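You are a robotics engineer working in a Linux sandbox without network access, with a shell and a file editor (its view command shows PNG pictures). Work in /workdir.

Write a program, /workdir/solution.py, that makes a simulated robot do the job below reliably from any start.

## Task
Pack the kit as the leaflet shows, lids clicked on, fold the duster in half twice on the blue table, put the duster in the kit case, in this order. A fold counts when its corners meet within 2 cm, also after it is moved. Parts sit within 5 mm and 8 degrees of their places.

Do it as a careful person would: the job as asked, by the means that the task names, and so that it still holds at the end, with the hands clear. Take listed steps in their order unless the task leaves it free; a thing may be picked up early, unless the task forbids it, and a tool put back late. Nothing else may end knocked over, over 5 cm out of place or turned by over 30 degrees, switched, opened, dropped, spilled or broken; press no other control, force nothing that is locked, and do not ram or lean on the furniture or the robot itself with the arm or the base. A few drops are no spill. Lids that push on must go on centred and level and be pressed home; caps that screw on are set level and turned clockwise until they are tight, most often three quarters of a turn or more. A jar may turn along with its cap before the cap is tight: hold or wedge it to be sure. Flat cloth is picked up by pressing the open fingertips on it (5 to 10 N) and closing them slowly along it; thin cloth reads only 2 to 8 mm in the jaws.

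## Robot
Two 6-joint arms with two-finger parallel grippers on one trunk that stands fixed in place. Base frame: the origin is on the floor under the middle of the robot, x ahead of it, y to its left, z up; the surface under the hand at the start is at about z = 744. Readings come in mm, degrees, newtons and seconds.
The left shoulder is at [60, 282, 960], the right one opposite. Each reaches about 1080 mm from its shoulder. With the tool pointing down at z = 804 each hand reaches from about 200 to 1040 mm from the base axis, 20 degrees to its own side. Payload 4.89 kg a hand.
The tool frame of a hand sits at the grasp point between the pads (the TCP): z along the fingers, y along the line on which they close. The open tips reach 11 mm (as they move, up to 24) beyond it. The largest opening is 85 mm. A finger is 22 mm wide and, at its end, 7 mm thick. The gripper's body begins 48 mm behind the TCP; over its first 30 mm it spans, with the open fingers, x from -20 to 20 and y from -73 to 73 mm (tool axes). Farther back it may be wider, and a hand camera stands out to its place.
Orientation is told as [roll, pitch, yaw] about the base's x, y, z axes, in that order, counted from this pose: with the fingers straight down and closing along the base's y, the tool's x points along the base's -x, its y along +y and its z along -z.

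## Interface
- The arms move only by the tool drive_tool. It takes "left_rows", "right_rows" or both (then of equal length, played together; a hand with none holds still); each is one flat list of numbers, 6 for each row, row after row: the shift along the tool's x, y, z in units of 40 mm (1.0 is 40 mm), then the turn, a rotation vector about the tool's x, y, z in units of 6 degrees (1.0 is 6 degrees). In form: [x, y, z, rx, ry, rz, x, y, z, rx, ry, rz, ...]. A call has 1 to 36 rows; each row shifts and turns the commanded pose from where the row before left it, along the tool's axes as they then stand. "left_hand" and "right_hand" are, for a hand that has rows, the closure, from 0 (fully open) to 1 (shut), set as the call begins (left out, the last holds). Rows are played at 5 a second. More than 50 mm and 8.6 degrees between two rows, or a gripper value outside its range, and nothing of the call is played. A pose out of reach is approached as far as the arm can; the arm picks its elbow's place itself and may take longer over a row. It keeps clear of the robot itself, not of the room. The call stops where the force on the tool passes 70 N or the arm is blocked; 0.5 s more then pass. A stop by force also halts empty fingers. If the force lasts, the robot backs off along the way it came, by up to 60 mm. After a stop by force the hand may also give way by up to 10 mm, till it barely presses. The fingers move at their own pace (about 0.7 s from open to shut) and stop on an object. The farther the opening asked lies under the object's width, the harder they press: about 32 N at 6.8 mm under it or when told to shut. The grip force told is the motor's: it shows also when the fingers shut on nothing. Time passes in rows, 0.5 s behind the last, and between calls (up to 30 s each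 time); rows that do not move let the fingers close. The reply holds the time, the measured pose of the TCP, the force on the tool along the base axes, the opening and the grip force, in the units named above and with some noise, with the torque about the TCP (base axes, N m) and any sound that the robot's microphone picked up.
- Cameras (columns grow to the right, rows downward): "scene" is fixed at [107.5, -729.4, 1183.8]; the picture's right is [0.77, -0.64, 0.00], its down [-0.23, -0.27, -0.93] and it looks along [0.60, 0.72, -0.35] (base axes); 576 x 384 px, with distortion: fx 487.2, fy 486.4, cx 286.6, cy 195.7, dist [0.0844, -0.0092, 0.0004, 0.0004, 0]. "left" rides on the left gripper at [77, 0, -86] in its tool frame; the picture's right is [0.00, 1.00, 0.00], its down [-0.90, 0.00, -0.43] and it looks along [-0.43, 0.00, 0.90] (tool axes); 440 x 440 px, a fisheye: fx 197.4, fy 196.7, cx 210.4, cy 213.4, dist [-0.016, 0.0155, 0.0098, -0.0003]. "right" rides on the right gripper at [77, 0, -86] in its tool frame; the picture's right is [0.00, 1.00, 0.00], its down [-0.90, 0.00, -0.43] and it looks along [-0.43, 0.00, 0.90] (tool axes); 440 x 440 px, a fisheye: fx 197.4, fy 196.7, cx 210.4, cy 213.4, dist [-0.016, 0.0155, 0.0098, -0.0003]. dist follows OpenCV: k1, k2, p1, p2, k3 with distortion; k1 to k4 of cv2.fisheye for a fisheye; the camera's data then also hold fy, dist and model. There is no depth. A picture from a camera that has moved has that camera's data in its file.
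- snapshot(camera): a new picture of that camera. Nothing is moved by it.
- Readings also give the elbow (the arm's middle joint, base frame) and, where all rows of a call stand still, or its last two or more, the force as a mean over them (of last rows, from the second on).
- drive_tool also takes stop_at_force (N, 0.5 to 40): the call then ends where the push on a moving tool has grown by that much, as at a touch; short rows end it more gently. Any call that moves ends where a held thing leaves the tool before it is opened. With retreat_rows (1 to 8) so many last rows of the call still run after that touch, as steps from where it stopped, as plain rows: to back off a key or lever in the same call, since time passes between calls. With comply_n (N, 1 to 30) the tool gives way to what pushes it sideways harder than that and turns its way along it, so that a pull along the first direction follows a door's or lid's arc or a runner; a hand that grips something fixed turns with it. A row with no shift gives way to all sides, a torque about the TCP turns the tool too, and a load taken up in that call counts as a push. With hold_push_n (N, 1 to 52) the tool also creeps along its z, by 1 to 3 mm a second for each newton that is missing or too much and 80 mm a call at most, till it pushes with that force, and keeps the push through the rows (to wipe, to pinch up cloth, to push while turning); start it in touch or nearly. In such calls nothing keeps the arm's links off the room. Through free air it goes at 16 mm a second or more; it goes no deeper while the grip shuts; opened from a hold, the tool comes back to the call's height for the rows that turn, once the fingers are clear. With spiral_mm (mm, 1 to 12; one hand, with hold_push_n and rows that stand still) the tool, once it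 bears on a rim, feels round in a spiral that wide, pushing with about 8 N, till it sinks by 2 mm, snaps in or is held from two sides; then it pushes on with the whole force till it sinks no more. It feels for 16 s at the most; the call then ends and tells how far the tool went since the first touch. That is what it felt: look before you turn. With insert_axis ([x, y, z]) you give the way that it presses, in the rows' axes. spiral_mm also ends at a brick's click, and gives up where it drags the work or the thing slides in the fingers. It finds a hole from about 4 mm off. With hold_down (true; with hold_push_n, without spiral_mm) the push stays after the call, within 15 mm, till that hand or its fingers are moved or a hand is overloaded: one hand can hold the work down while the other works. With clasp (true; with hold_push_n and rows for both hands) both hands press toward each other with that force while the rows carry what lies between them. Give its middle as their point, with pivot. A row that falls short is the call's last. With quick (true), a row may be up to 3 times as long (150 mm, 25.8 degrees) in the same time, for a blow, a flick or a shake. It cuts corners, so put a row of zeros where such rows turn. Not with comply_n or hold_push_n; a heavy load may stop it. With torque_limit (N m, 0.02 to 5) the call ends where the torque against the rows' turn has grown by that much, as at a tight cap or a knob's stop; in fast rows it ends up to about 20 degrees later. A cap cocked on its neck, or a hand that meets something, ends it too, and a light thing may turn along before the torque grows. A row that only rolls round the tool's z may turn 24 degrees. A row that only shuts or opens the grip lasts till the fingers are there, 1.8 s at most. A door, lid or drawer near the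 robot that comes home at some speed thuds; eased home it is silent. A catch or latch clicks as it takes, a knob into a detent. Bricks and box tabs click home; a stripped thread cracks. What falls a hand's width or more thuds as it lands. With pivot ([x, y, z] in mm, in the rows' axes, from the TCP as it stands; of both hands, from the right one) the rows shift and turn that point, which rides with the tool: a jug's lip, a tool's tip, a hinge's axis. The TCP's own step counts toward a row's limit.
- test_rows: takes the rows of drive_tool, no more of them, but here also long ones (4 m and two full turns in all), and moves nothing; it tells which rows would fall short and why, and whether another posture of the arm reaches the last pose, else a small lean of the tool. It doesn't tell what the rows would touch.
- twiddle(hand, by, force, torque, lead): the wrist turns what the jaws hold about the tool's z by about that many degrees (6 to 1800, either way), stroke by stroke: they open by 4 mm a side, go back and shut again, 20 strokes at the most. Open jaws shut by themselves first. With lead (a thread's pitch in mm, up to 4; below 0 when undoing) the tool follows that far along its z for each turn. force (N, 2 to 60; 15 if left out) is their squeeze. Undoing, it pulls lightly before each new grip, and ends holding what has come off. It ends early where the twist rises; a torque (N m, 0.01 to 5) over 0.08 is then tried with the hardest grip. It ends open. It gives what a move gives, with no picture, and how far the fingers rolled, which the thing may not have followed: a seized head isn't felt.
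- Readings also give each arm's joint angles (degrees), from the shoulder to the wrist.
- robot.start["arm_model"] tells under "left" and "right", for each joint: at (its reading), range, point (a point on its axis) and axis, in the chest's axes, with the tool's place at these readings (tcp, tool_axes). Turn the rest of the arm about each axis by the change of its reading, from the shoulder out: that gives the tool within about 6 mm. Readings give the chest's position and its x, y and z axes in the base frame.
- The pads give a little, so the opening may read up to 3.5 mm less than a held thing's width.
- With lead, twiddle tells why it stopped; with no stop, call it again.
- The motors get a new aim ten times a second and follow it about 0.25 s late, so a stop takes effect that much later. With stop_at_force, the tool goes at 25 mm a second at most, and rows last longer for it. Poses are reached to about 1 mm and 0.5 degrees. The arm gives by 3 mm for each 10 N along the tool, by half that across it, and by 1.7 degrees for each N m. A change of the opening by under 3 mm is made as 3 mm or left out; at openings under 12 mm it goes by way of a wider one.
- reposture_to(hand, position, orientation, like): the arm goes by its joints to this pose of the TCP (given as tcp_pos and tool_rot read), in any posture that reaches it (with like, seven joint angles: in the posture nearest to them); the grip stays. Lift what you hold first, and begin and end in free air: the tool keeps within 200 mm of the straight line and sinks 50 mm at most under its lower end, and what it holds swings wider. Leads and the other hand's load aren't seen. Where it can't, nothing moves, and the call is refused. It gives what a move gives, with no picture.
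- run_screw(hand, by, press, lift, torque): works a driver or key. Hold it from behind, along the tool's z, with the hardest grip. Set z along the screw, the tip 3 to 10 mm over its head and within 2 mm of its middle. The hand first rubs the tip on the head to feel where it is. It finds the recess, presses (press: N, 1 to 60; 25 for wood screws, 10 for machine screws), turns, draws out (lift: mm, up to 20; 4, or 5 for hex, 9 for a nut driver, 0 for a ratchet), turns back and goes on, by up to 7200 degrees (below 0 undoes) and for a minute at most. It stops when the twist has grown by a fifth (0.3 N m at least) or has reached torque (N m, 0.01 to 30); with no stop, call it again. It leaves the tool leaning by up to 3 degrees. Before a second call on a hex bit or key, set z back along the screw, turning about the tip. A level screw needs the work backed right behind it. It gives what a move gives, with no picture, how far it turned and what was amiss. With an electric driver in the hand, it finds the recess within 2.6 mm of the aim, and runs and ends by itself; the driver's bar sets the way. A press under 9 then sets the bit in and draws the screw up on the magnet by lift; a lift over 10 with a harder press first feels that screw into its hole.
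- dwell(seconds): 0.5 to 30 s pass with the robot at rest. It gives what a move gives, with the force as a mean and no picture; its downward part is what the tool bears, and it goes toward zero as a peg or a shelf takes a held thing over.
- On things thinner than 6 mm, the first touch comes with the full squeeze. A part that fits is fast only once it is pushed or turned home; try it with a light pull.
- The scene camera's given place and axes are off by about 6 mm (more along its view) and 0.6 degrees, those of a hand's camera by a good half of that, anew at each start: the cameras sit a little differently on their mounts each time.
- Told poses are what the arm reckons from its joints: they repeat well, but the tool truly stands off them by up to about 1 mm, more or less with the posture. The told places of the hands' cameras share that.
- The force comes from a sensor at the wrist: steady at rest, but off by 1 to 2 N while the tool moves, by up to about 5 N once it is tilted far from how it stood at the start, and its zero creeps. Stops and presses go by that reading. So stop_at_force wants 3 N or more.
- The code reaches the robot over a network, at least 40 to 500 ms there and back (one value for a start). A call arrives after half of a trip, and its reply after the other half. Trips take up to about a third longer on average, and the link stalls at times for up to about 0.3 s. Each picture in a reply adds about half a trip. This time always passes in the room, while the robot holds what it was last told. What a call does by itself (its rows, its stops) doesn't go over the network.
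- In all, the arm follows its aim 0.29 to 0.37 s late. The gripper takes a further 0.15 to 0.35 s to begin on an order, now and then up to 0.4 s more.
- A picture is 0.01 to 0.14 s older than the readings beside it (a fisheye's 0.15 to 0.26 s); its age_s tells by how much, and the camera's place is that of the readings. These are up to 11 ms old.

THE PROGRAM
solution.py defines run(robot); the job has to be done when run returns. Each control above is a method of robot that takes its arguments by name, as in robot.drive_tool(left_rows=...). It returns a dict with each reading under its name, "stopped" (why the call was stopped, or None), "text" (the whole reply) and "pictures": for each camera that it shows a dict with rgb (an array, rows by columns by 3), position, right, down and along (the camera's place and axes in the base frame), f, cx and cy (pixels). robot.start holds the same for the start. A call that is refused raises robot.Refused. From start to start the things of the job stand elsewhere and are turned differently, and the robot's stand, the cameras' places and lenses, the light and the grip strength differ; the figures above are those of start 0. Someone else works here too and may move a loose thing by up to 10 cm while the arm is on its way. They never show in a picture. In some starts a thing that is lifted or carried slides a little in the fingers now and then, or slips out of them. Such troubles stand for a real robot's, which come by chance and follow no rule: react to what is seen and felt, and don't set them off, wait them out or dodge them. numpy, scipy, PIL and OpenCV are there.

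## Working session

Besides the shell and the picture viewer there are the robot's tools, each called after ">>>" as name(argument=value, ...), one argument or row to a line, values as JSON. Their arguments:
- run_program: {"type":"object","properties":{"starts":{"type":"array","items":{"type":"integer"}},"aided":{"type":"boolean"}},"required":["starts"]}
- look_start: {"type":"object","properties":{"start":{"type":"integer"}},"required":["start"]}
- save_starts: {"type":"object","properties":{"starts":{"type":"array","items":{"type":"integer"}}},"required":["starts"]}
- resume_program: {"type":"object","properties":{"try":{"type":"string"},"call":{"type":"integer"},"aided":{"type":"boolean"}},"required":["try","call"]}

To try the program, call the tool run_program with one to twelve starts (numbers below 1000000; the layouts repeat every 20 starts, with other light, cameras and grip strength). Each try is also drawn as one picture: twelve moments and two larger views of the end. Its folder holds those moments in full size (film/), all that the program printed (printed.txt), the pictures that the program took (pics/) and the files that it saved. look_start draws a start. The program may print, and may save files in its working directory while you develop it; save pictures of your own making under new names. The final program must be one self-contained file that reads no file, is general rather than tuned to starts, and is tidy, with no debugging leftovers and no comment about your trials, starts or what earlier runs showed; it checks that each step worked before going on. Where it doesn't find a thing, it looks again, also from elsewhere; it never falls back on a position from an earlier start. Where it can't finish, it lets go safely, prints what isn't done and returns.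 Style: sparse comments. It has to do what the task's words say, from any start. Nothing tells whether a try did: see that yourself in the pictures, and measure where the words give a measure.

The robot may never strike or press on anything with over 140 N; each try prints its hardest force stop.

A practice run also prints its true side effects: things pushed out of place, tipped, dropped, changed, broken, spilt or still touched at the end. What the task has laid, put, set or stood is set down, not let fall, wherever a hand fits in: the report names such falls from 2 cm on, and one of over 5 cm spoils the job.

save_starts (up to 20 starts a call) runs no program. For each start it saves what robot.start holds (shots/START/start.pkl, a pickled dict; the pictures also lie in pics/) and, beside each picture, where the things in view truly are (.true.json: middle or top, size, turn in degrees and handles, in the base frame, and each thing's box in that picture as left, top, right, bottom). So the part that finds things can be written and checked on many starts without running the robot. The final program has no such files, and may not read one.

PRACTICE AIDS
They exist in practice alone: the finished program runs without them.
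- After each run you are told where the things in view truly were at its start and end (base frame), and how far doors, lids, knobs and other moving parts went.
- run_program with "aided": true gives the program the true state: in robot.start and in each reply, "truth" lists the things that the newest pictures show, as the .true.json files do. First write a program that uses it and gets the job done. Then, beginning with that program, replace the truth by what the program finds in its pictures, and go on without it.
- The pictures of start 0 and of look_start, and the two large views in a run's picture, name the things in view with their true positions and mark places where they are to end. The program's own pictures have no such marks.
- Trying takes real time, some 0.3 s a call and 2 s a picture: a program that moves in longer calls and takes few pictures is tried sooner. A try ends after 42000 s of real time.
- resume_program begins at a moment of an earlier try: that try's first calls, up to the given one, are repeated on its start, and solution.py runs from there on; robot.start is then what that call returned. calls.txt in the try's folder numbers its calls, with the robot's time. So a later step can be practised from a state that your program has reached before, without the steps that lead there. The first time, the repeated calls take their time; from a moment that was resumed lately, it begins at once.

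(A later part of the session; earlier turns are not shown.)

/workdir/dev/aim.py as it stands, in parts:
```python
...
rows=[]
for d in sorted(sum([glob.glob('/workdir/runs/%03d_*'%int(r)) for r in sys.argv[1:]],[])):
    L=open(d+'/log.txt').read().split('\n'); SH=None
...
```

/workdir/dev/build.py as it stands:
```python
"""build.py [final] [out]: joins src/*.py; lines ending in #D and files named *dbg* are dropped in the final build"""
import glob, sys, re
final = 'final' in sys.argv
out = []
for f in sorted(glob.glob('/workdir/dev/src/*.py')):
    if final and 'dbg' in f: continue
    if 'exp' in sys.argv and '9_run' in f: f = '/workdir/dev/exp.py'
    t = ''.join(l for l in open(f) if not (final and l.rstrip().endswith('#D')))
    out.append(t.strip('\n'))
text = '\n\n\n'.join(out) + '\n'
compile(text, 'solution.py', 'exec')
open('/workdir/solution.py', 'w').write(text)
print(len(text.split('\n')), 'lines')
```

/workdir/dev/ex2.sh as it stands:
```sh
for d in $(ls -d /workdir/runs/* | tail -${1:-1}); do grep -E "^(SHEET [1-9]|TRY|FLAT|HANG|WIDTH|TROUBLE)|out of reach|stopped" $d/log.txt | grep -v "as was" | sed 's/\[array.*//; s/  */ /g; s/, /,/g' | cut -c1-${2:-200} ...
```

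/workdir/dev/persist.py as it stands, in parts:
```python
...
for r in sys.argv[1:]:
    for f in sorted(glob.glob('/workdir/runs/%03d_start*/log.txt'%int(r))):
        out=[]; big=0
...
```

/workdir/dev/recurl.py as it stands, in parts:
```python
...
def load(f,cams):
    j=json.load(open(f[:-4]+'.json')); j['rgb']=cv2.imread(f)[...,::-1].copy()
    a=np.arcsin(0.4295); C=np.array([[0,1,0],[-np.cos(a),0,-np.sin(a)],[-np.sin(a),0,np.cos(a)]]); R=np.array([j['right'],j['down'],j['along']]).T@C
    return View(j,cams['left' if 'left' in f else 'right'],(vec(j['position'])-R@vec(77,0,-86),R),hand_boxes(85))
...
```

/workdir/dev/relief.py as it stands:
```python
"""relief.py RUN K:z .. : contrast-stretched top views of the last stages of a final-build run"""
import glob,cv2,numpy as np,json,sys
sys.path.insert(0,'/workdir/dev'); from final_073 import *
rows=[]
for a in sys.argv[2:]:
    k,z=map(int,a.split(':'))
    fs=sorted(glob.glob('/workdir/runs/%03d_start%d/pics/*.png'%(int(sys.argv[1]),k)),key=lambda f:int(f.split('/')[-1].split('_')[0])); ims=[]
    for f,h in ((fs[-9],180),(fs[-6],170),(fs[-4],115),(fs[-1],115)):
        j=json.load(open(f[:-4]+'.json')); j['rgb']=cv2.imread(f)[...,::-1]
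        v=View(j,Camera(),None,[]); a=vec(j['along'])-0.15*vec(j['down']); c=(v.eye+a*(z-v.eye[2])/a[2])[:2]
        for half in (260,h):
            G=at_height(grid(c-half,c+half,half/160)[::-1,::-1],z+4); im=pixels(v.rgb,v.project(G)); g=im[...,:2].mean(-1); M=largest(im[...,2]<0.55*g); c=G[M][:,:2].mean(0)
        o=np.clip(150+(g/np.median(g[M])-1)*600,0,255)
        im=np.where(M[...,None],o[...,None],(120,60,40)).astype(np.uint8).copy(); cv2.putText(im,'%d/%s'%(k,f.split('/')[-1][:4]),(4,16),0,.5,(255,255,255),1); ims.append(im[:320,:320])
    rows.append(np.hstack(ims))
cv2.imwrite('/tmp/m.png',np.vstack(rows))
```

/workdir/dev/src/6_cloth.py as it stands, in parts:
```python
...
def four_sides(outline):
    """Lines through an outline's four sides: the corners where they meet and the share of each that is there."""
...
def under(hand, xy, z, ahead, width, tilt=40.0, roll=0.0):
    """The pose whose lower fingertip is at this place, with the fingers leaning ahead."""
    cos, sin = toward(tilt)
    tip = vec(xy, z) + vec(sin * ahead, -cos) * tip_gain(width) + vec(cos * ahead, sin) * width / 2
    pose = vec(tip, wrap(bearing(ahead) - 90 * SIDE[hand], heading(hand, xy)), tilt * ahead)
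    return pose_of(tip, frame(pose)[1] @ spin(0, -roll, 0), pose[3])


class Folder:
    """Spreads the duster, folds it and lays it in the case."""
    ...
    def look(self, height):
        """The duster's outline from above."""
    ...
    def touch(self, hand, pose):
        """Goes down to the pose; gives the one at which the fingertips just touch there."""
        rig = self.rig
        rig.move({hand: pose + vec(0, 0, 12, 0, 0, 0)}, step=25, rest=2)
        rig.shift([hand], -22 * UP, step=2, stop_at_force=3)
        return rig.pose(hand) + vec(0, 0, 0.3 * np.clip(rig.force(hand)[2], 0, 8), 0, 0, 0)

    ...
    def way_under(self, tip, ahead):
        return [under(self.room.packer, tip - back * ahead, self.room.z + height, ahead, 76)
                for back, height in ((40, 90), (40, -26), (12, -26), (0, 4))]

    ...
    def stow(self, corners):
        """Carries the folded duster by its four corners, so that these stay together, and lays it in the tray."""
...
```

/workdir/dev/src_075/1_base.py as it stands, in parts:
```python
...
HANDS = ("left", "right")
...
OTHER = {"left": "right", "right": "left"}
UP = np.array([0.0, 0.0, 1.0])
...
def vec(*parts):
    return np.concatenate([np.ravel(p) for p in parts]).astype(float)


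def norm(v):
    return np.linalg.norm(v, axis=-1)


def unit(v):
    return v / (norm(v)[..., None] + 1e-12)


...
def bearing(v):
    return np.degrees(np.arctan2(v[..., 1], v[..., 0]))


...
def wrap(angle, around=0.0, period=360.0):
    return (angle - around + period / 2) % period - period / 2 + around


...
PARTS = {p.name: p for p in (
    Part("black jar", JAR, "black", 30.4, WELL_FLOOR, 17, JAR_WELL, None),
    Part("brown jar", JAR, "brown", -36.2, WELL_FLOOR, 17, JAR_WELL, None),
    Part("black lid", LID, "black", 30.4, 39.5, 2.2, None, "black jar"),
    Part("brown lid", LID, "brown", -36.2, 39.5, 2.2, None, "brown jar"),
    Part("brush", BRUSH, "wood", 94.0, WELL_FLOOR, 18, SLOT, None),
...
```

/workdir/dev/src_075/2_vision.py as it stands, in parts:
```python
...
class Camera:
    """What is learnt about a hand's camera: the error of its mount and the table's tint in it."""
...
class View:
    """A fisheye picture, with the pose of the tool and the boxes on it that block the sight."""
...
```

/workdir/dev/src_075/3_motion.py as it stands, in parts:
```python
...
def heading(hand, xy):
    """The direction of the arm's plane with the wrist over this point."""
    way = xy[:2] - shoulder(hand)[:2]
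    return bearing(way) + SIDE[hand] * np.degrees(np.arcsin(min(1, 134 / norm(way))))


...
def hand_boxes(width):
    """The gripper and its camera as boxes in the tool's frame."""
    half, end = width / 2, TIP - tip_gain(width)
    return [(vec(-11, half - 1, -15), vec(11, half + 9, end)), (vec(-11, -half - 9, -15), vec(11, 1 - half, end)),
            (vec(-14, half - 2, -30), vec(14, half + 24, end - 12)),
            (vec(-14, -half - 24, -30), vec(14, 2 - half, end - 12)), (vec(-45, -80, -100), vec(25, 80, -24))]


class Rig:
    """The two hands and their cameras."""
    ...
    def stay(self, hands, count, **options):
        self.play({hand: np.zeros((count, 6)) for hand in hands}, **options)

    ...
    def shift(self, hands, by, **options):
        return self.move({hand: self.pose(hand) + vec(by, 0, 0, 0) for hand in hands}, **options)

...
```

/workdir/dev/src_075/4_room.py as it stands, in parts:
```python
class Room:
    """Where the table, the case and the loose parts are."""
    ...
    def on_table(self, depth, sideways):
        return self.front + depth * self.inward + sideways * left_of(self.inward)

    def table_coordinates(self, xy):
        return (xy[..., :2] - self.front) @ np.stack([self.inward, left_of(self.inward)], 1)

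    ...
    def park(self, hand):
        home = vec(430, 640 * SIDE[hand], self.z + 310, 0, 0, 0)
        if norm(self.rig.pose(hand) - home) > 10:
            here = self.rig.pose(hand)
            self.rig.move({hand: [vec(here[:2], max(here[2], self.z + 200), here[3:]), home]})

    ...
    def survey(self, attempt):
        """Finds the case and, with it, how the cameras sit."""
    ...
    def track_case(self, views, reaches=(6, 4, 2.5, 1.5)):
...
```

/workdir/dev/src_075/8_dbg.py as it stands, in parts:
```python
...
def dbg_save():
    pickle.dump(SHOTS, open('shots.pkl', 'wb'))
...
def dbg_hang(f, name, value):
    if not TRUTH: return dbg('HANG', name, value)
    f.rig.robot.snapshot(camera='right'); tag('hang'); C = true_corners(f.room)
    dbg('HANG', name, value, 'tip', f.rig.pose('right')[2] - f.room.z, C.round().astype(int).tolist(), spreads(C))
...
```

>>> run_program(
  starts=[293,294,295,296,297,298,299,300,301,302,303,304],
)

```text
start 293: the program ran to its end; ended at 960 s after 413 calls; force stops 0; side effects: none; picture: runs/078_start293/film.png
truly, at the start (base frame, mm): kit case middle [697.0, -186.0, 757.0], turned -16.0 degrees; cleaner bottle middle [605.0, 537.0, 790.0], turned -17.0 degrees; suede brush middle [515.0, 393.0, 761.0], turned -120.0 degrees; brown cream jar middle [582.0, 606.0, 764.0], turned -148.0 degrees; black cream jar middle [580.0, 238.0, 764.0], turned -26.0 degrees; bottle cap middle [510.0, 133.0, 756.0], turned -77.0 degrees; brown jar lid middle [670.0, 192.0, 751.0], turned -172.0 degrees; black jar lid middle [493.0, 64.0, 751.0], turned -125.0 degrees; duster middle [752.0, 364.0, 769.0], its own corners [[684.0, 423.0, 751.0], [744.0, 366.0, 746.0], [701.0, 311.0, 762.0],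 [799.0, 465.0, 746.0]], 24% lying open; blue table top [764.0, 85.0, 745.0], turned -87.0 degrees; kit case top [685.0, -229.0, 749.0], turned -16.0 degrees
truly, at the end (base frame, mm): kit case middle [698.0, -186.0, 757.0], turned -16.0 degrees; cleaner bottle middle [627.0, -69.0, 799.0], turned -66.0 degrees; suede brush middle [814.0, -120.0, 770.0], turned -15.0 degrees; brown cream jar middle [687.0, -86.0, 774.0], turned 135.0 degrees; black cream jar middle [753.0, -104.0, 774.0], turned -84.0 degrees; bottle cap middle [627.0, -69.0, 838.0], turned -131.0 degrees; brown jar lid middle [687.0, -86.0, 791.0], turned 136.0 degrees; black jar lid middle [753.0, -104.0, 791.0], turned 173.0 degrees; duster middle [687.0, -225.0, 753.0], its own corners [[774.0, -179.0, 756.0], [772.0, -182.0, 757.0], [769.0, -177.0, 760.0], [774.0, -179.0, 755.0]], 26% lying open; blue table top [764.0, 85.0, 745.0], turned -87.0 degrees; kit case top [686.0, -228.0, 749.0], turned -16.0 degrees
Done: the kit is packed and the folded duster lies in the case.

start 294: the program ran to its end; ended at 921 s after 391 calls; force stops 0; side effects: none; picture: runs/078_start294/film.png
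truly, at the start (base frame, mm): kit case middle [701.0, -441.0, 748.0], turned 106.0 degrees; cleaner bottle middle [572.0, 152.0, 782.0], turned 91.0 degrees; suede brush middle [468.0, 249.0, 752.0], turned -121.0 degrees; brown cream jar middle [578.0, -37.0, 756.0], turned -69.0 degrees; black cream jar middle [667.0, -61.0, 756.0], turned -167.0 degrees; bottle cap middle [607.0, 343.0, 747.0], turned -115.0 degrees; brown jar lid middle [587.0, -176.0, 742.0], turned 144.0 degrees; black jar lid middle [474.0, 27.0, 742.0], turned 68.0 degrees; duster middle [766.0, 168.0, 757.0], its own corners [[677.0, 182.0, 751.0], [719.0, 156.0, 737.0], [766.0, 93.0, 749.0], [795.0, 255.0, 737.0]], 22% lying open; blue table top [768.0, -133.0, 736.0], turned -89.0 degrees; kit case top [744.0, -428.0, 740.0], turned 106.0 degrees; kit leaflet middle [992.0, -295.0, 863.0], turned -90.0 degrees
truly, at the end (base frame, mm): kit case middle [702.0, -440.0, 748.0], turned 106.0 degrees; cleaner bottle middle [636.0, -566.0, 792.0], turned -5.0 degrees; suede brush middle [584.0, -371.0, 762.0], turned -74.0 degrees; brown cream jar middle [619.0, -503.0, 765.0], turned -159.0 degrees; black cream jar middle [600.0, -436.0, 765.0], turned 98.0 degrees; bottle cap middle [636.0, -566.0, 832.0], turned 132.0 degrees; brown jar lid middle [619.0, -503.0, 783.0], turned 58.0 degrees; black jar lid middle [600.0, -436.0, 783.0], turned -43.0 degrees; duster middle [744.0, -430.0, 744.0], its own corners [[829.0, -477.0, 746.0], [827.0, -476.0, 747.0], [827.0, -469.0, 752.0], [832.0, -476.0, 743.0]], 26% lying open; blue table top [768.0, -133.0, 736.0], turned -89.0 degrees; kit case top [746.0, -428.0, 740.0], turned 106.0 degrees
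Done: the kit is packed and the folded duster lies in the case.

start 295: the program ran to its end; ended at 1114 s after 463 calls; force stops 0; side effects: none; picture: runs/078_start295/film.png
truly, at the start (base frame, mm): kit case middle [539.0, -520.0, 758.0], turned -109.0 degrees; cleaner bottle middle [655.0, 263.0, 796.0], turned 35.0 degrees; suede brush middle [486.0, 274.0, 763.0], turned 175.0 degrees; brown cream jar middle [429.0, -8.0, 767.0], turned 111.0 degrees; black cream jar middle [546.0, -156.0, 767.0], turned -8.0 degrees; bottle cap middle [478.0, 110.0, 758.0], turned 86.0 degrees; brown jar lid middle [525.0, -235.0, 752.0], turned -155.0 degrees; black jar lid middle [577.0, -65.0, 752.0], turned 174.0 degrees; duster middle [767.0, 90.0, 767.0], its own corners [[706.0, 166.0, 752.0], [763.0, 99.0, 746.0], [714.0, 52.0, 778.0], [832.0, 184.0, 746.0]], 27% lying open; blue table top [721.0, -182.0, 745.0], turned -96.0 degrees; kit case top [492.0, -504.0, 750.0], turned -109.0 degrees; kit leaflet middle [941.0, -451.0, 869.0], turned -98.0 degrees
truly, at the end (base frame, mm): kit case middle [543.0, -518.0, 758.0], turned -110.0 degrees; cleaner bottle middle [682.0, -448.0, 807.0], turned 143.0 degrees; suede brush middle [604.0, -653.0, 774.0], turned 70.0 degrees; brown cream jar middle [658.0, -516.0, 778.0], turned -15.0 degrees; black cream jar middle [631.0, -589.0, 778.0], turned -139.0 degrees; bottle cap middle [682.0, -448.0, 850.0], turned 172.0 degrees; brown jar lid middle [658.0, -516.0, 797.0], turned 83.0 degrees; black jar lid middle [631.0, -589.0, 797.0], turned 46.0 degrees; duster middle [494.0, -500.0, 753.0], its own corners [[456.0, -407.0, 753.0], [459.0, -411.0, 762.0], [449.0, -415.0, 752.0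], [457.0, -408.0, 751.0]], 27% lying open; blue table top [721.0, -182.0, 745.0], turned -96.0 degrees; kit case top [496.0, -501.0, 750.0], turned -110.0 degrees
Done: the kit is packed and the folded duster lies in the case.

start 296: the simulator could not run this start; take another

start 297: the simulator could not run this start; take another

start 298: the simulator could not run this start; take another

start 299: the program ran to its end; ended at 769 s after 318 calls; force stops 0; side effects: none; picture: runs/078_start299/film.png
truly, at the start (base frame, mm): kit case middle [756.0, -327.0, 743.0], turned 77.0 degrees; cleaner bottle middle [516.0, 277.0, 777.0], turned -144.0 degrees; suede brush middle [764.0, -107.0, 748.0], turned 48.0 degrees; brown cream jar middle [528.0, -94.0, 751.0], turned 71.0 degrees; black cream jar middle [617.0, 314.0, 751.0], turned 75.0 degrees; bottle cap middle [590.0, 83.0, 743.0], turned 4.0 degrees; brown jar lid middle [616.0, 182.0, 738.0], turned -65.0 degrees; black jar lid middle [649.0, -77.0, 738.0], turned -163.0 degrees; duster middle [799.0, 224.0, 753.0], its own corners [[707.0, 264.0, 737.0], [763.0, 203.0, 736.0], [773.0, 169.0, 752.0], [884.0, 326.0, 733.0]], 26% lying open; blue table top [820.0, -118.0, 732.0], turned -88.0 degrees; kit case top [799.0, -336.0, 736.0], turned 77.0 degrees
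truly, at the end (base frame, mm): kit case middle [757.0, -326.0, 743.0], turned 77.0 degrees; cleaner bottle middle [644.0, -403.0, 787.0], turned -112.0 degrees; suede brush middle [684.0, -211.0, 757.0], turned 78.0 degrees; brown cream jar middle [657.0, -343.0, 761.0], turned 136.0 degrees; black cream jar middle [671.0, -274.0, 761.0], turned 164.0 degrees; bottle cap middle [644.0, -403.0, 826.0], turned 42.0 degrees; brown jar lid middle [657.0, -343.0, 778.0], turned -23.0 degrees; black jar lid middle [671.0, -274.0, 778.0], turned -105.0 degrees; duster middle [797.0, -338.0, 740.0], its own corners [[741.0, -259.0, 737.0], [749.0, -254.0, 743.0], [751.0, -253.0, 747.0], [754.0, -261.0, 758.0]], 27% lying open; blue table top [820.0, -118.0, 732.0], turned -88.0 degrees; kit case top [800.0, -336.0, 736.0], turned 77.0 degrees
Done: the kit is packed and the folded duster lies in the case.

start 300: the program ran to its end; ended at 948 s after 396 calls; force stops 0; side effects: none; picture: runs/078_start300/film.png
truly, at the start (base frame, mm): kit case middle [675.0, -247.0, 755.0], turned -24.0 degrees; cleaner bottle middle [567.0, 92.0, 788.0], turned -39.0 degrees; suede brush middle [522.0, 364.0, 760.0], turned -90.0 degrees; brown cream jar middle [545.0, 181.0, 763.0], turned 136.0 degrees; black cream jar middle [627.0, -17.0, 763.0], turned -140.0 degrees; bottle cap middle [759.0, 98.0, 755.0], turned -77.0 degrees; brown jar lid middle [510.0, 271.0, 750.0], turned 9.0 degrees; black jar lid middle [748.0, 8.0, 750.0], turned -51.0 degrees; duster middle [761.0, 336.0, 765.0], its own corners [[684.0, 399.0, 749.0], [746.0, 334.0, 745.0], [716.0, 282.0, 745.0], [852.0, 423.0, 745.0]], 28% lying open; blue table top [781.0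, -2.0, 744.0], turned -87.0 degrees; kit case top [657.0, -286.0, 748.0], turned -24.0 degrees
truly, at the end (base frame, mm): kit case middle [676.0, -245.0, 755.0], turned -24.0 degrees; cleaner bottle middle [626.0, -121.0, 797.0], turned -97.0 degrees; suede brush middle [798.0, -202.0, 769.0], turned -25.0 degrees; brown cream jar middle [682.0, -147.0, 772.0], turned 179.0 degrees; black cream jar middle [743.0, -174.0, 772.0], turned 141.0 degrees; bottle cap middle [626.0, -121.0, 835.0], turned -130.0 degrees; brown jar lid middle [682.0, -147.0, 789.0], turned -74.0 degrees; black jar lid middle [743.0, -174.0, 789.0], turned -107.0 degrees; duster middle [658.0, -281.0, 752.0], its own corners [[750.0, -246.0, 752.0], [749.0, -249.0, 754.0], [744.0, -243.0, 758.0], [749.0, -245.0, 750.0]], 27% lying open; blue table top [781.0, -2.0, 744.0], turned -87.0 degrees; kit case top [658.0, -284.0, 748.0], turned -24.0 degrees
Done: the kit is packed and the folded duster lies in the case.

start 301: the program ran to its end; ended at 1004 s after 433 calls; force stops 0; side effects: none; picture: runs/078_start301/film.png
truly, at the start (base frame, mm): kit case middle [504.0, -304.0, 755.0], turned -7.0 degrees; cleaner bottle middle [279.0, 344.0, 792.0], turned -115.0 degrees; suede brush middle [378.0, 441.0, 760.0], turned 18.0 degrees; brown cream jar middle [420.0, 230.0, 764.0], turned 57.0 degrees; black cream jar middle [583.0, 37.0, 764.0], turned -106.0 degrees; bottle cap middle [407.0, 552.0, 755.0], turned -115.0 degrees; brown jar lid middle [310.0, -22.0, 749.0], turned 93.0 degrees; black jar lid middle [431.0, -18.0, 749.0], turned 61.0 degrees; duster middle [544.0, 387.0, 764.0], its own corners [[471.0, 454.0, 746.0], [528.0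, 376.0, 743.0], [500.0, 349.0, 780.0], [600.0, 489.0, 743.0]], 28% lying open; blue table top [592.0, 63.0, 743.0], turned -93.0 degrees; kit case top [499.0, -352.0, 747.0], turned -7.0 degrees; kit leaflet middle [813.0, -101.0, 869.0], turned -89.0 degrees
truly, at the end (base frame, mm): kit case middle [505.0, -304.0, 755.0], turned -7.0 degrees; cleaner bottle middle [410.0, -187.0, 803.0], turned -167.0 degrees; suede brush middle [623.0, -216.0, 770.0], turned -7.0 degrees; brown cream jar middle [478.0, -197.0, 774.0], turned 15.0 degrees; black cream jar middle [552.0, -205.0, 774.0], turned -143.0 degrees; bottle cap middle [410.0, -187.0, 845.0], turned 139.0 degrees; brown jar lid middle [478.0, -197.0, 793.0], turned 44.0 degrees; black jar lid middle [552.0, -205.0, 793.0], turned 20.0 degrees; duster middle [521.0, -352.0, 751.0], its own corners [[564.0, -439.0, 756.0], [564.0, -441.0, 757.0], [571.0, -427.0, 759.0], [565.0, -438.0, 754.0]], 26% lying open; blue table top [592.0, 63.0, 743.0], turned -93.0 degrees; kit case top [499.0, -352.0, 747.0], turned -7.0 degrees
Done: the kit is packed and the folded duster lies in the case.

start 302: the simulator could not run this start; take another

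start 303: the program ran to its end; ended at 1038 s after 376 calls; force stops 0; side effects: none; picture: runs/078_start303/film.png
truly, at the start (base frame, mm): kit case middle [630.0, -339.0, 753.0], turned 95.0 degrees; cleaner bottle middle [429.0, 44.0, 789.0], turned -155.0 degrees; suede brush middle [381.0, 329.0, 758.0], turned 108.0 degrees; brown cream jar middle [456.0, -87.0, 761.0], turned -97.0 degrees; black cream jar middle [603.0, 330.0, 761.0], turned 163.0 degrees; bottle cap middle [402.0, 228.0, 753.0], turned 24.0 degrees; brown jar lid middle [618.0, 1.0, 747.0], turned 149.0 degrees; black jar lid middle [674.0, -97.0, 747.0], turned 130.0 degrees; duster middle [660.0, 234.0, 761.0], its own corners [[582.0, 294.0, 747.0], [650.0, 224.0, 742.0], [615.0, 183.0, 764.0], [696.0, 334.0, 742.0]], 26% lying open; blue table top [680.0, -60.0, 741.0], turned -86.0 degrees; kit case top [677.0, -336.0, 745.0], turned 95.0 degrees; kit leaflet middle [927.0, -169.0, 868.0], turned -86.0 degrees
truly, at the end (base frame, mm): kit case middle [632.0, -339.0, 753.0], turned 95.0 degrees; cleaner bottle middle [541.0, -452.0, 799.0], turned 94.0 degrees; suede brush middle [524.0, -243.0, 768.0], turned 94.0 degrees; brown cream jar middle [536.0, -386.0, 771.0], turned 168.0 degrees; black cream jar middle [531.0, -314.0, 771.0], turned 107.0 degrees; bottle cap middle [541.0, -452.0, 840.0], turned -110.0 degrees; brown jar lid middle [536.0, -386.0, 790.0], turned 27.0 degrees; black jar lid middle [531.0, -314.0, 790.0], turned 58.0 degrees; duster middle [683.0, -334.0, 748.0], its own corners [[758.0, -395.0, 746.0], [756.0, -399.0, 750.0], [757.0, -399.0, 752.0], [756.0, -396.0, 754.0]], 27% lying open; blue table top [680.0, -60.0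, 741.0], turned -86.0 degrees; kit case top [679.0, -335.0, 745.0], turned 95.0 degrees
Done: the kit is packed and the folded duster lies in the case.

start 304: the program ran to its end; ended at 993 s after 373 calls; force stops 0; side effects: none; picture: runs/078_start304/film.png
truly, at the start (base frame, mm): kit case middle [803.0, -214.0, 752.0], turned -158.0 degrees; cleaner bottle middle [645.0, 476.0, 788.0], turned 167.0 degrees; suede brush middle [594.0, 182.0, 757.0], turned -117.0 degrees; brown cream jar middle [841.0, 65.0, 760.0], turned -145.0 degrees; black cream jar middle [601.0, 4.0, 760.0], turned -58.0 degrees; bottle cap middle [648.0, 271.0, 752.0], turned 152.0 degrees; brown jar lid middle [715.0, 41.0, 746.0], turned -133.0 degrees; black jar lid middle [720.0, 459.0, 746.0], turned -165.0 degrees; duster middle [897.0, 207.0, 759.0], its own corners [[814.0, 250.0, 747.0], [884.0, 214.0, 741.0], [859.0, 152.0, 761.0], [931.0, 322.0, 741.0]], 26% lying open; blue table top [917.0, -38.0, 740.0], turned -84.0 degrees; kit case top [785.0, -171.0, 744.0], turned -158.0 degrees
truly, at the end (base frame, mm): kit case middle [803.0, -216.0, 752.0], turned -158.0 degrees; cleaner bottle middle [940.0, -271.0, 798.0], turned 147.0 degrees; suede brush middle [745.0, -348.0, 767.0], turned -158.0 degrees; brown cream jar middle [879.0, -294.0, 770.0], turned -129.0 degrees; black cream jar middle [810.0, -322.0, 770.0], turned -52.0 degrees; bottle cap middle [940.0, -271.0, 840.0], turned 152.0 degrees; brown jar lid middle [879.0, -294.0, 789.0], turned -138.0 degrees; black jar lid middle [810.0, -322.0, 789.0], turned 101.0 degrees; duster middle [783.0, -169.0, 747.0], its own corners [[692.0, -131.0, 753.0], [697.0, -138.0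, 761.0], [690.0, -138.0, 746.0], [693.0, -131.0, 745.0]], 27% lying open; blue table top [917.0, -38.0, 740.0], turned -84.0 degrees; kit case top [785.0, -173.0, 744.0], turned -158.0 degrees
Done: the kit is packed and the folded duster lies in the case.
```

```bash
cd /workdir; python3 dev/recurl.py 78 293 294 295 299 300 301 303 304; python3 dev/relief.py 78 299:732 304:740 293:745; cp /tmp/m.png /tmp/m1.png
```

```text
293 FL NL NR FR short [2.4 2.7 5.7 3.8] raised [ 3.  -0.9  4.7 -0.2] top-gap [2.4 3.4 5.7 4.2] turn 1 feasible [0, 90, -89]
294 FL NL NR FR short [0.9 4.1 3.6 3.6] raised [ 5.6 -1.5  0.6 -0.7] top-gap [3.  4.7 4.4 4.1] turn 1 feasible [0, 90, -89]
295 FL NL NR FR short [2.4 1.8 1.7 3.3] raised [-0.1  7.4  4.1 -0.7] top-gap [3.3 1.6 2.  3.7] turn 1 feasible [1, 91, -88]
299 FL NL NR FR short [2.8 3.4 2.8 1.5] raised [0.5 9.2 3.2 2.1] top-gap [3.7 1.3 3.1 2.6] turn -89 feasible [0, 90, -89]
300 FL NL NR FR short [2.  5.2 3.  1.4] raised [ 2.7  1.8  0.5 -0.6] top-gap [2.6 4.7 3.5 2.9] turn 0 feasible [0, 90, -89]
301 FL NL NR FR short [1.7 5.5 4.5 1.4] raised [-1.6  1.5  0.6  0.7] top-gap [3.  5.8 5.1 2.5] turn -1 feasible [0, 89, -90]
303 FL NL NR FR short [2.5 3.1 3.1 1.3] raised [ 2.3 -0.6  1.2 11.9] top-gap [2.7 3.4 5.  0.8] turn 0 feasible [0, 90, -89]
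304 FL NL NR FR short [3.1 1.4 2.8 6.2] raised [-3.5  7.9  0.1  0.2] top-gap [4.7 1.1 3.9 7.1] turn 2 feasible [2, 92]
```

View /tmp/m1.png

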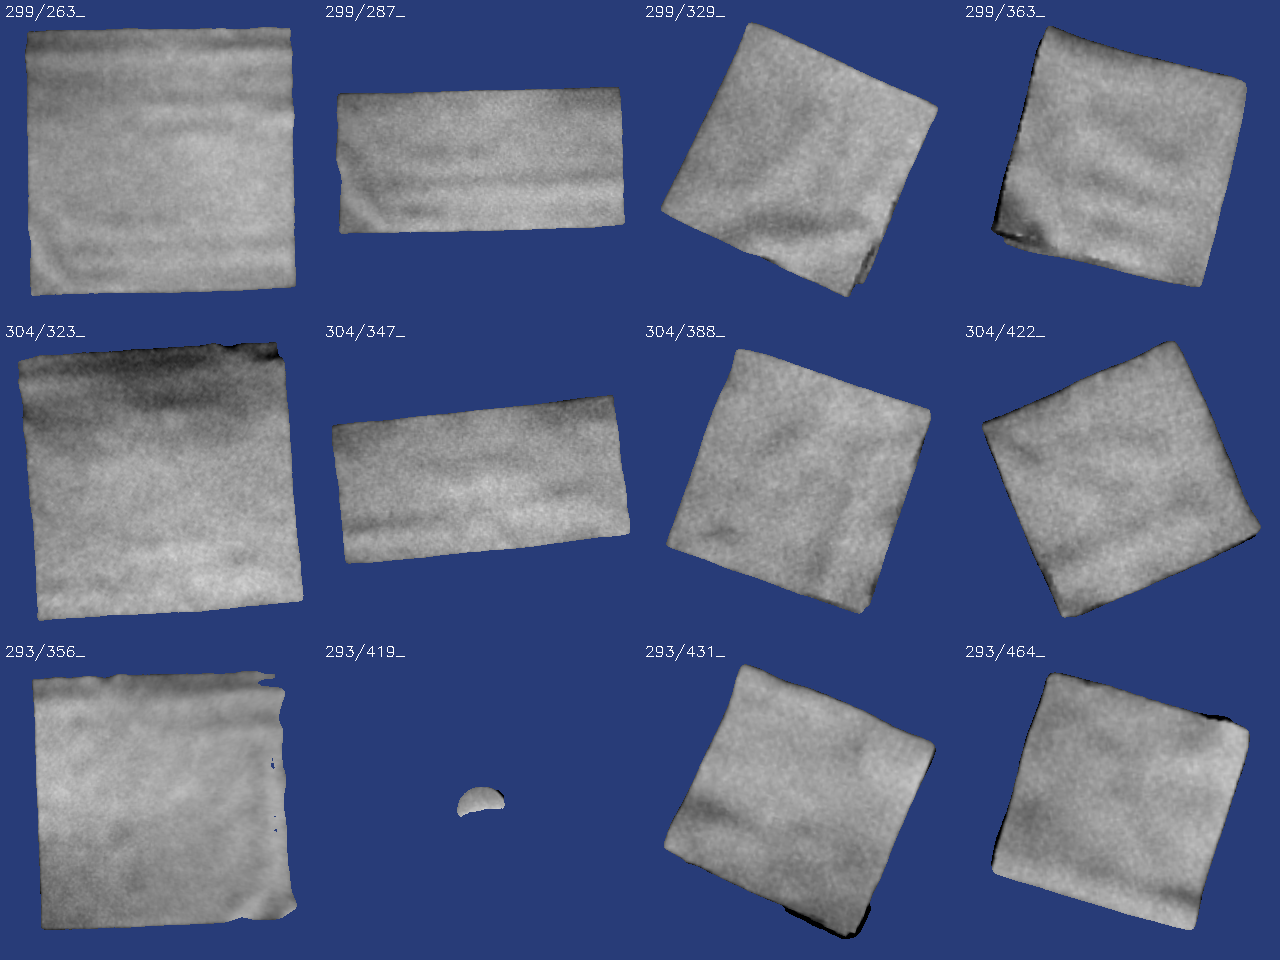

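```bash
cd /workdir; grep snapshot runs/078_start299/calls.txt | tail -6; grep snapshot runs/074_start274/calls.txt | tail -6; grep snapshot runs/078_start304/calls.txt | tail -4; cp dev/exp.py dev/exp_281.py; cat > dev/exp.py <<'EOF'
def room_from_pics(folder):
    import glob, json
    files = [f for f in sorted(glob.glob(folder + '/pics/*.png'), key=lambda f: (int(f.split('/')[-1].split('_')[0]), f)) if 'scene' not in f]
    class Fake(Rig):
        def __init__(s): s.cameras = {h: Camera() for h in HANDS}
        def travel(s, *a, **k): pass
        def move(s, *a, **k): pass
        def pose(s, h): return np.zeros(6)
        def view(s, hand, picture=None):
            f = files.pop(0); assert hand in f, f
            j = json.load(open(f[:-4] + '.json')); j['rgb'] = cv2.imread(f)[..., ::-1].copy()
            a = np.arcsin(0.4295); C = np.array([[0, 1, 0], [-np.cos(a), 0, -np.sin(a)], [-np.sin(a), 0, np.cos(a)]])
            R = np.array([j['right'], j['down'], j['along']]).T @ C
            return View(j, s.cameras[hand], (vec(j['position']) - R @ vec(77, 0, -86), R), hand_boxes(85))
    rig = Fake(); room = Room(rig, [rig.view(h) for h in HANDS]); room.survey(0); room.packed = list(PARTS)
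    files[:] = files[-2:]; room.track_case([rig.view('right')]); return room


def clasp(self, tip, ahead):
    room, rig, hand = self.room, self.rig, self.room.packer
    way = self.way_under(tip, ahead)
    room.park(OTHER[hand])
    rig.move({hand: [way[0] + vec(60 * room.inward, 30, 0, 0, 0), way[0]]}, grip=76)
    dbg('TIP', room.table_coordinates(tip))
    for back in OPT.get('backs', ()):
        stroke = [under(hand, tip - back * room.inward, room.z + h, ahead, 76) for h in (35, -12, -22, -34)]
        rig.move({hand: [way[0], stroke[0]]}, step=15)
        for p in stroke[1:]:
            rig.move({hand: p}, step=6); dbg_hang(self, 'stroke', back)
        rig.move({hand: way[1]}, step=10); dbg_hang(self, 'after', back)
    rig.move({hand: way[1]}, step=15)
    rig.move({hand: way[2:]}, step=6)
    for width in (62, 49, 36, 24, 12, 0):
        rig.move({hand: under(hand, tip, room.z + 4, ahead, width)}, step=5, grip=width)
    rig.stay([hand], 1, grip=0)
    dbg("WIDTH", [rig.width(hand)]); dbg_hang(self, "clasped", 0)


OPT = {}
def run(robot):
    import os
    robot = Spy(robot); k = int(os.getcwd().split('start')[-1])
    q = open('/workdir/dev/queue.txt').read().split('\n'); OPT.update(eval('dict(%s)' % q[0])); open('/workdir/dev/queue.txt', 'w').write('\n'.join(q[1:])); dbg('OPT', OPT)
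    try:
        T = dict(TRUTH); TRUTH.clear(); room = room_from_pics('/workdir/runs/%03d_start%d' % (OPT['run'], k)); TRUTH.update(T)
        rig = Rig(robot); rig.cameras = room.rig.cameras; room.rig = rig
        Folder.clasp = clasp
        f = Folder(room); f.middle = room.on_table(80, f.lane); f.length = 292.
        f.stow(four_sides(f.look(180).outline)[0])
        corners = four_sides(f.look(180).outline)[0]
        corner = corners[norm(corners - f.loose_end).argmin()]; inward = unit(corners.mean(0) - corner); hand = 'right'
        for inside in OPT.get('pats', ()):
            pose = vec(corner + inside * inward, room.z + 12, wrap(bearing(inward) + 90, heading(hand, corner), 180), 0, 0)
            rig.move({hand: pose + vec(0, 0, 130 if rig.width(hand) > 9 else 35, 0, 0, 0)}, grip=0)
            f.touch(hand, pose); rig.shift([hand], 35 * UP, step=15); dbg_hang(f, 'pat', inside)
    except Trouble as t:
        dbg('TROUBLE', t)
    finally:
        dbg_save()
EOF
python3 dev/build.py exp; printf 'run=78,backs=(14,7),pats=(45,30,15)\n' > dev/queue.txt
cat > dev/stk.py <<'EOF'
"""stk.py [RUN..] : corner stack (relative to the lowest corner) at each logged moment"""
import sys,glob,re,numpy as np
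from scipy.spatial.distance import pdist
for d in sum([glob.glob('/workdir/runs/%03d_*'%int(r)) for r in sys.argv[1:]],[]) or sorted(glob.glob('/workdir/runs/*'))[-1:]:
    print(d)
    for l in open(d+'/log.txt'):
        if l.startswith(('OPT','TROUBLE','WIDTH','TIP','TOP')): print(l.strip()[:200])
        if l.startswith(('HANG','SHEET')) and '[[' in l:
            C=np.array(eval(l[l.index('[['):l.index(']]')+2])); print(' '.join(l.split()[:3])[5:],C[0].tolist(),'rel',(C[1:]-C[0]).tolist(),'spread %.0f'%pdist(C).max())
EOF
```

```text
245 601.8 s snapshot
282 685.1 s snapshot
284 689.5 s snapshot
293 705.0 s snapshot
314 757.5 s snapshot
316 761.5 s snapshot
242 564.7 s snapshot
280 645.3 s snapshot
282 649.9 s snapshot
291 665.0 s snapshot
313 722.3 s snapshot
315 726.3 s snapshot
339 907.7 s snapshot
348 925.5 s snapshot
369 981.5 s snapshot
371 985.5 s snapshot
1891 lines
```

>>> resume_program(
  try="078_start299",
  call=293,
  aided=true,
)

```text
start 299: the program ran to its end; ended at 819 s after 62 calls; force stops 0; side effects: none; picture: runs/079_start299/film.png
truly, at the start (base frame, mm): kit case middle [756.0, -327.0, 743.0], turned 77.0 degrees; cleaner bottle middle [516.0, 277.0, 777.0], turned -144.0 degrees; suede brush middle [764.0, -107.0, 748.0], turned 48.0 degrees; brown cream jar middle [528.0, -94.0, 751.0], turned 71.0 degrees; black cream jar middle [617.0, 314.0, 751.0], turned 75.0 degrees; bottle cap middle [590.0, 83.0, 743.0], turned 4.0 degrees; brown jar lid middle [616.0, 182.0, 738.0], turned -65.0 degrees; black jar lid middle [649.0, -77.0, 738.0], turned -163.0 degrees; duster middle [799.0, 224.0, 753.0], its own corners [[707.0, 264.0, 737.0], [763.0, 203.0, 736.0], [773.0, 169.0, 752.0], [884.0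, 326.0, 733.0]], 26% lying open; blue table top [820.0, -118.0, 732.0], turned -88.0 degrees; kit case top [799.0, -336.0, 736.0], turned 77.0 degrees
truly, at the end (base frame, mm): kit case middle [757.0, -326.0, 743.0], turned 77.0 degrees; cleaner bottle middle [644.0, -403.0, 787.0], turned -112.0 degrees; suede brush middle [684.0, -211.0, 757.0], turned 78.0 degrees; brown cream jar middle [657.0, -343.0, 761.0], turned 136.0 degrees; black cream jar middle [671.0, -274.0, 761.0], turned 164.0 degrees; bottle cap middle [644.0, -403.0, 826.0], turned 42.0 degrees; brown jar lid middle [657.0, -343.0, 778.0], turned -23.0 degrees; black jar lid middle [671.0, -274.0, 778.0], turned -105.0 degrees; duster middle [800.0, -339.0, 739.0], its own corners [[744.0, -261.0, 737.0], [750.0, -255.0, 742.0], [751.0, -253.0, 745.0], [753.0, -259.0, 749.0]], 27% lying open; blue table top [820.0, -118.0, 732.0], turned -88.0 degrees; kit case top [800.0, -336.0, 736.0], turned 77.0 degrees; kit leaflet middle [1064.0, -346.0, 862.0], turned -86.0 degrees
```

```bash
cd /workdir; python3 dev/stk.py
```

```text
/workdir/runs/079_start299
OPT {'run': 78, 'backs': (14, 7), 'pats': (45, 30, 15)}
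 0 True [-16, 118, -1] rel [[-6, 11, 4], [-9, 13, 5], [-4, 15, 15]] spread 22
TIP [ -8.24 131.34]
stroke 14 [-16, 118, -1] rel [[-6, 10, 3], [-9, 13, 5], [-4, 15, 15]] spread 22
stroke 14 [-16, 118, -1] rel [[-6, 10, 3], [-9, 13, 5], [-4, 15, 15]] spread 22
stroke 14 [-16, 118, -1] rel [[-6, 10, 3], [-9, 13, 5], [-4, 15, 15]] spread 22
after 14 [-16, 118, -1] rel [[-6, 10, 3], [-9, 13, 5], [-4, 15, 15]] spread 22
stroke 7 [-12, 119, -9] rel [[-2, 11, -3], [-4, 13, -4], [-11, 13, 24]] spread 29
stroke 7 [-16, 118, -2] rel [[-7, 11, 2], [-10, 13, 4], [-6, 14, 13]] spread 20
stroke 7 [-16, 118, -2] rel [[-7, 11, 2], [-10, 13, 4], [-6, 14, 13]] spread 20
after 7 [-16, 118, -2] rel [[-7, 11, 2], [-10, 13, 4], [-6, 14, 13]] spread 20
WIDTH [4.0]
clasped 0 [-11, 120, 12] rel [[-9, 10, 6], [-11, 11, 9], [-10, 13, 9]] spread 19
up 186.51 [148, 170, 321] rel [[-3, 11, 5], [-3, 13, 9], [-2, 14, 8]] spread 16
laid 186.51 [288, -155, 31] rel [[7, 7, 5], [7, 9, 9], [10, 9, 9]] spread 16
 1 True [279, -140, 5] rel [[6, 6, 5], [7, 7, 9], [10, 1, 16]] spread 19
pat 45 [279, -140, 5] rel [[6, 6, 5], [7, 8, 8], [10, 1, 16]] spread 19
pat 30 [279, -140, 5] rel [[6, 6, 5], [7, 8, 8], [9, 2, 13]] spread 16
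pat 15 [279, -140, 5] rel [[6, 6, 5], [7, 8, 8], [9, 2, 12]] spread 15
```

```bash
cd /workdir; printf 'run=78,pats=(45,30,15)\nrun=78,backs=(2,),pats=(30,15)\n' > dev/queue.txt
```

```text
(no output)
```

>>> resume_program(
  try="078_start299",
  call=293,
  aided=true,
)

```text
start 299: the program ran to its end; ended at 798 s after 44 calls; force stops 0; side effects: none; picture: runs/080_start299/film.png
truly, at the start (base frame, mm): kit case middle [756.0, -327.0, 743.0], turned 77.0 degrees; cleaner bottle middle [516.0, 277.0, 777.0], turned -144.0 degrees; suede brush middle [764.0, -107.0, 748.0], turned 48.0 degrees; brown cream jar middle [528.0, -94.0, 751.0], turned 71.0 degrees; black cream jar middle [617.0, 314.0, 751.0], turned 75.0 degrees; bottle cap middle [590.0, 83.0, 743.0], turned 4.0 degrees; brown jar lid middle [616.0, 182.0, 738.0], turned -65.0 degrees; black jar lid middle [649.0, -77.0, 738.0], turned -163.0 degrees; duster middle [799.0, 224.0, 753.0], its own corners [[707.0, 264.0, 737.0], [763.0, 203.0, 736.0], [773.0, 169.0, 752.0], [884.0, 326.0, 733.0]], 26% lying open; blue table top [820.0, -118.0, 732.0], turned -88.0 degrees; kit case top [799.0, -336.0, 736.0], turned 77.0 degrees
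truly, at the end (base frame, mm): kit case middle [757.0, -326.0, 743.0], turned 77.0 degrees; cleaner bottle middle [644.0, -403.0, 787.0], turned -112.0 degrees; suede brush middle [684.0, -211.0, 757.0], turned 78.0 degrees; brown cream jar middle [657.0, -343.0, 761.0], turned 136.0 degrees; black cream jar middle [671.0, -274.0, 761.0], turned 164.0 degrees; bottle cap middle [644.0, -403.0, 826.0], turned 42.0 degrees; brown jar lid middle [657.0, -343.0, 778.0], turned -23.0 degrees; black jar lid middle [671.0, -274.0, 778.0], turned -105.0 degrees; duster middle [799.0, -339.0, 739.0], its own corners [[743.0, -260.0, 737.0], [749.0, -255.0, 743.0], [751.0, -253.0, 745.0], [755.0, -259.0, 750.0]], 27% lying open; blue table top [820.0, -118.0, 732.0], turned -88.0 degrees; kit case top [800.0, -336.0, 736.0], turned 77.0 degrees; kit leaflet middle [1064.0, -346.0, 862.0], turned -86.0 degrees
```

```bash
cd /workdir; python3 dev/stk.py
```

```text
/workdir/runs/080_start299
OPT {'run': 78, 'pats': (45, 30, 15)}
 0 True [-16, 118, -1] rel [[-6, 11, 4], [-9, 13, 5], [-4, 15, 15]] spread 22
TIP [ -8.25 131.43]
WIDTH [4.3]
clasped 0 [-12, 120, 13] rel [[-8, 10, 5], [-10, 12, 8], [-8, 14, 8]] spread 18
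up 186.51 [147, 171, 321] rel [[-2, 11, 3], [-2, 13, 6], [-2, 15, 6]] spread 16
laid 186.51 [288, -154, 32] rel [[6, 6, 5], [7, 8, 8], [10, 9, 8]] spread 16
 1 True [278, -139, 5] rel [[6, 5, 6], [9, 6, 10], [13, -2, 21]] spread 25
pat 45 [278, -139, 5] rel [[6, 5, 6], [8, 7, 8], [12, 1, 15]] spread 19
pat 30 [278, -139, 5] rel [[6, 5, 6], [8, 7, 8], [12, 1, 14]] spread 18
pat 15 [278, -139, 5] rel [[6, 5, 6], [8, 7, 8], [12, 1, 13]] spread 18
```

>>> resume_program(
  try="078_start299",
  call=293,
  aided=true,
)

```text
start 299: the program ran to its end; ended at 800 s after 48 calls; force stops 0; side effects: none; picture: runs/081_start299/film.png
truly, at the start (base frame, mm): kit case middle [756.0, -327.0, 743.0], turned 77.0 degrees; cleaner bottle middle [516.0, 277.0, 777.0], turned -144.0 degrees; suede brush middle [764.0, -107.0, 748.0], turned 48.0 degrees; brown cream jar middle [528.0, -94.0, 751.0], turned 71.0 degrees; black cream jar middle [617.0, 314.0, 751.0], turned 75.0 degrees; bottle cap middle [590.0, 83.0, 743.0], turned 4.0 degrees; brown jar lid middle [616.0, 182.0, 738.0], turned -65.0 degrees; black jar lid middle [649.0, -77.0, 738.0], turned -163.0 degrees; duster middle [799.0, 224.0, 753.0], its own corners [[707.0, 264.0, 737.0], [763.0, 203.0, 736.0], [773.0, 169.0, 752.0], [884.0, 326.0, 733.0]], 26% lying open; blue table top [820.0, -118.0, 732.0], turned -88.0 degrees; kit case top [799.0, -336.0, 736.0], turned 77.0 degrees
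truly, at the end (base frame, mm): kit case middle [757.0, -326.0, 743.0], turned 77.0 degrees; cleaner bottle middle [644.0, -403.0, 787.0], turned -112.0 degrees; suede brush middle [684.0, -211.0, 757.0], turned 78.0 degrees; brown cream jar middle [657.0, -343.0, 761.0], turned 136.0 degrees; black cream jar middle [671.0, -274.0, 761.0], turned 164.0 degrees; bottle cap middle [644.0, -403.0, 826.0], turned 42.0 degrees; brown jar lid middle [657.0, -343.0, 778.0], turned -23.0 degrees; black jar lid middle [671.0, -274.0, 778.0], turned -105.0 degrees; duster middle [800.0, -331.0, 739.0], its own corners [[741.0, -254.0, 737.0], [746.0, -247.0, 741.0], [749.0, -247.0, 742.0], [751.0, -252.0, 744.0]], 27% lying open; blue table top [820.0, -118.0, 732.0], turned -88.0 degrees; kit case top [800.0, -336.0, 736.0], turned 77.0 degrees; kit leaflet middle [1064.0, -346.0, 862.0], turned -86.0 degrees
```

```bash
cd /workdir; python3 dev/stk.py; tail -12 runs/081_start299/log.txt | grep -v HANG | cut -c1-170; printf 'run=74,pats=(45,30,15)\n' > dev/queue.txt
```

```text
/workdir/runs/081_start299
OPT {'run': 78, 'backs': (2,), 'pats': (30, 15)}
 0 True [-16, 118, -1] rel [[-6, 11, 4], [-9, 13, 5], [-4, 15, 15]] spread 22
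TIP [ -8.25 131.45]
stroke 2 [-6, 119, -15] rel [[-2, 11, -3], [-4, 13, -4], [-5, 15, 1]] spread 16
stroke 2 [-10, 119, -14] rel [[-1, 11, -4], [-2, 13, -5], [-13, 14, 7]] spread 20
stroke 2 [-21, 118, -6] rel [[-7, 12, 1], [-10, 13, 1], [-9, 15, 8]] spread 19
after 2 [-21, 118, -6] rel [[-7, 12, 1], [-10, 13, 1], [-9, 15, 8]] spread 19
WIDTH [5.0]
clasped 0 [-15, 121, 17] rel [[-9, 10, 5], [-11, 13, 9], [-10, 13, 10]] spread 19
up 186.51 [147, 172, 326] rel [[-3, 12, 6], [-3, 15, 9], [-2, 15, 10]] spread 18
laid 186.51 [288, -151, 36] rel [[6, 8, 7], [8, 10, 10], [9, 9, 11]] spread 17
 1 True [276, -133, 5] rel [[5, 7, 4], [8, 7, 5], [10, 2, 7]] spread 12
pat 30 [276, -133, 5] rel [[5, 7, 4], [8, 7, 5], [10, 2, 7]] spread 12
pat 15 [276, -133, 5] rel [[5, 7, 4], [8, 7, 5], [10, 2, 7]] spread 12
    786.9 right_han=1.00 r [759.9, -271.3, 898.0] [-0.6, 0.3, 34.0] F[0.0, -0.6, -0.2] w0.0
    789.0 r [758.5, -270.1, 780.4] [0.2, -0.2, 33.9] F[0.0, 0.2, -0.4] w0.0
    791.9 stop_at_f=3.00 r [758.7, -270.1, 765.3] [0.2, -0.2, 33.9] F[-0.4, -0.6, 1.9] w0.0 stopped in row 11 (right hand): the force on the tool changed by as much as wa
    793.2 r [758.9, -270.3, 799.6] [0.2, -0.2, 33.9] F[-0.3, -0.2, -0.5] w0.0
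  #10 right
    794.4 right_han=1.00 r [751.1, -258.3, 803.5] [0.1, -0.2, 33.9] F[-0.2, -0.8, 0.1] w0.0
    795.8 r [750.9, -259.0, 780.8] [-0.1, 0.3, 33.9] F[0.0, -0.3, 0.1] w0.0
    798.8 stop_at_f=3.00 r [750.6, -258.5, 764.8] [-0.1, 0.3, 33.9] F[-0.1, -0.3, 1.6] w0.0 stopped in row 12 (right hand): the force on the tool changed by as much as wa
    800.1 r [750.7, -258.4, 799.3] [-0.1, 0.2, 33.9] F[0.0, -0.5, -0.5] w0.0
  #11 right
```

>>> resume_program(
  try="074_start274",
  call=291,
  aided=true,
)

```text
start 274: the program ran to its end; ended at 762 s after 45 calls; force stops 0; side effects: none; picture: runs/082_start274/film.png
truly, at the start (base frame, mm): kit case middle [701.0, -441.0, 748.0], turned 106.0 degrees; cleaner bottle middle [572.0, 152.0, 782.0], turned 91.0 degrees; suede brush middle [468.0, 249.0, 752.0], turned -121.0 degrees; brown cream jar middle [578.0, -37.0, 756.0], turned -69.0 degrees; black cream jar middle [667.0, -61.0, 756.0], turned -167.0 degrees; bottle cap middle [607.0, 343.0, 747.0], turned -115.0 degrees; brown jar lid middle [587.0, -176.0, 742.0], turned 144.0 degrees; black jar lid middle [474.0, 27.0, 742.0], turned 68.0 degrees; duster middle [766.0, 168.0, 757.0], its own corners [[677.0, 182.0, 751.0], [719.0, 156.0, 737.0], [766.0, 93.0, 749.0], [795.0, 255.0, 737.0]], 22% lying open; blue table top [768.0, -133.0, 736.0], turned -89.0 degrees; kit case top [744.0, -428.0, 740.0], turned 106.0 degrees; kit leaflet middle [992.0, -295.0, 863.0], turned -90.0 degrees
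truly, at the end (base frame, mm): kit case middle [701.0, -440.0, 748.0], turned 106.0 degrees; cleaner bottle middle [634.0, -564.0, 792.0], turned 10.0 degrees; suede brush middle [579.0, -370.0, 762.0], turned -74.0 degrees; brown cream jar middle [618.0, -503.0, 765.0], turned -169.0 degrees; black cream jar middle [598.0, -434.0, 765.0], turned 123.0 degrees; bottle cap middle [634.0, -564.0, 832.0], turned 133.0 degrees; brown jar lid middle [618.0, -503.0, 783.0], turned 58.0 degrees; black jar lid middle [598.0, -434.0, 783.0], turned -42.0 degrees; duster middle [749.0, -422.0, 743.0], its own corners [[833.0, -469.0, 741.0], [832.0, -473.0, 748.0], [833.0, -474.0, 751.0], [825.0, -468.0, 758.0]], 26% lying open; blue table top [768.0, -133.0, 736.0], turned -89.0 degrees; kit case top [745.0, -427.0, 740.0], turned 106.0 degrees; kit leaflet middle [992.0, -295.0, 863.0], turned -90.0 degrees
```

```bash
cd /workdir; python3 dev/stk.py
```

```text
/workdir/runs/082_start274
OPT {'run': 74, 'pats': (45, 30, 15)}
 0 True [-17, 241, -2] rel [[-6, 6, 7], [-9, 8, 9], [-2, 12, 22]] spread 25
TIP [ -8.66 255.6 ]
WIDTH [4.0]
clasped 0 [-12, 243, 14] rel [[-7, 6, 5], [-10, 8, 8], [-8, 10, 7]] spread 15
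up 186.51 [147, 297, 327] rel [[-3, 8, 5], [-3, 11, 9], [-2, 13, 7]] spread 15
laid 186.51 [404, -346, 33] rel [[0, -4, 4], [1, -5, 8], [0, -5, 8]] spread 9
 1 True [420, -355, 6] rel [[0, -4, 8], [0, -5, 10], [-9, 0, 22]] spread 24
pat 45 [421, -355, 6] rel [[-1, -4, 8], [0, -5, 10], [-9, 1, 20]] spread 22
pat 30 [421, -355, 6] rel [[-1, -4, 8], [0, -5, 10], [-8, 1, 20]] spread 22
pat 15 [421, -355, 6] rel [[-1, -4, 7], [0, -5, 10], [-8, 1, 17]] spread 19
```

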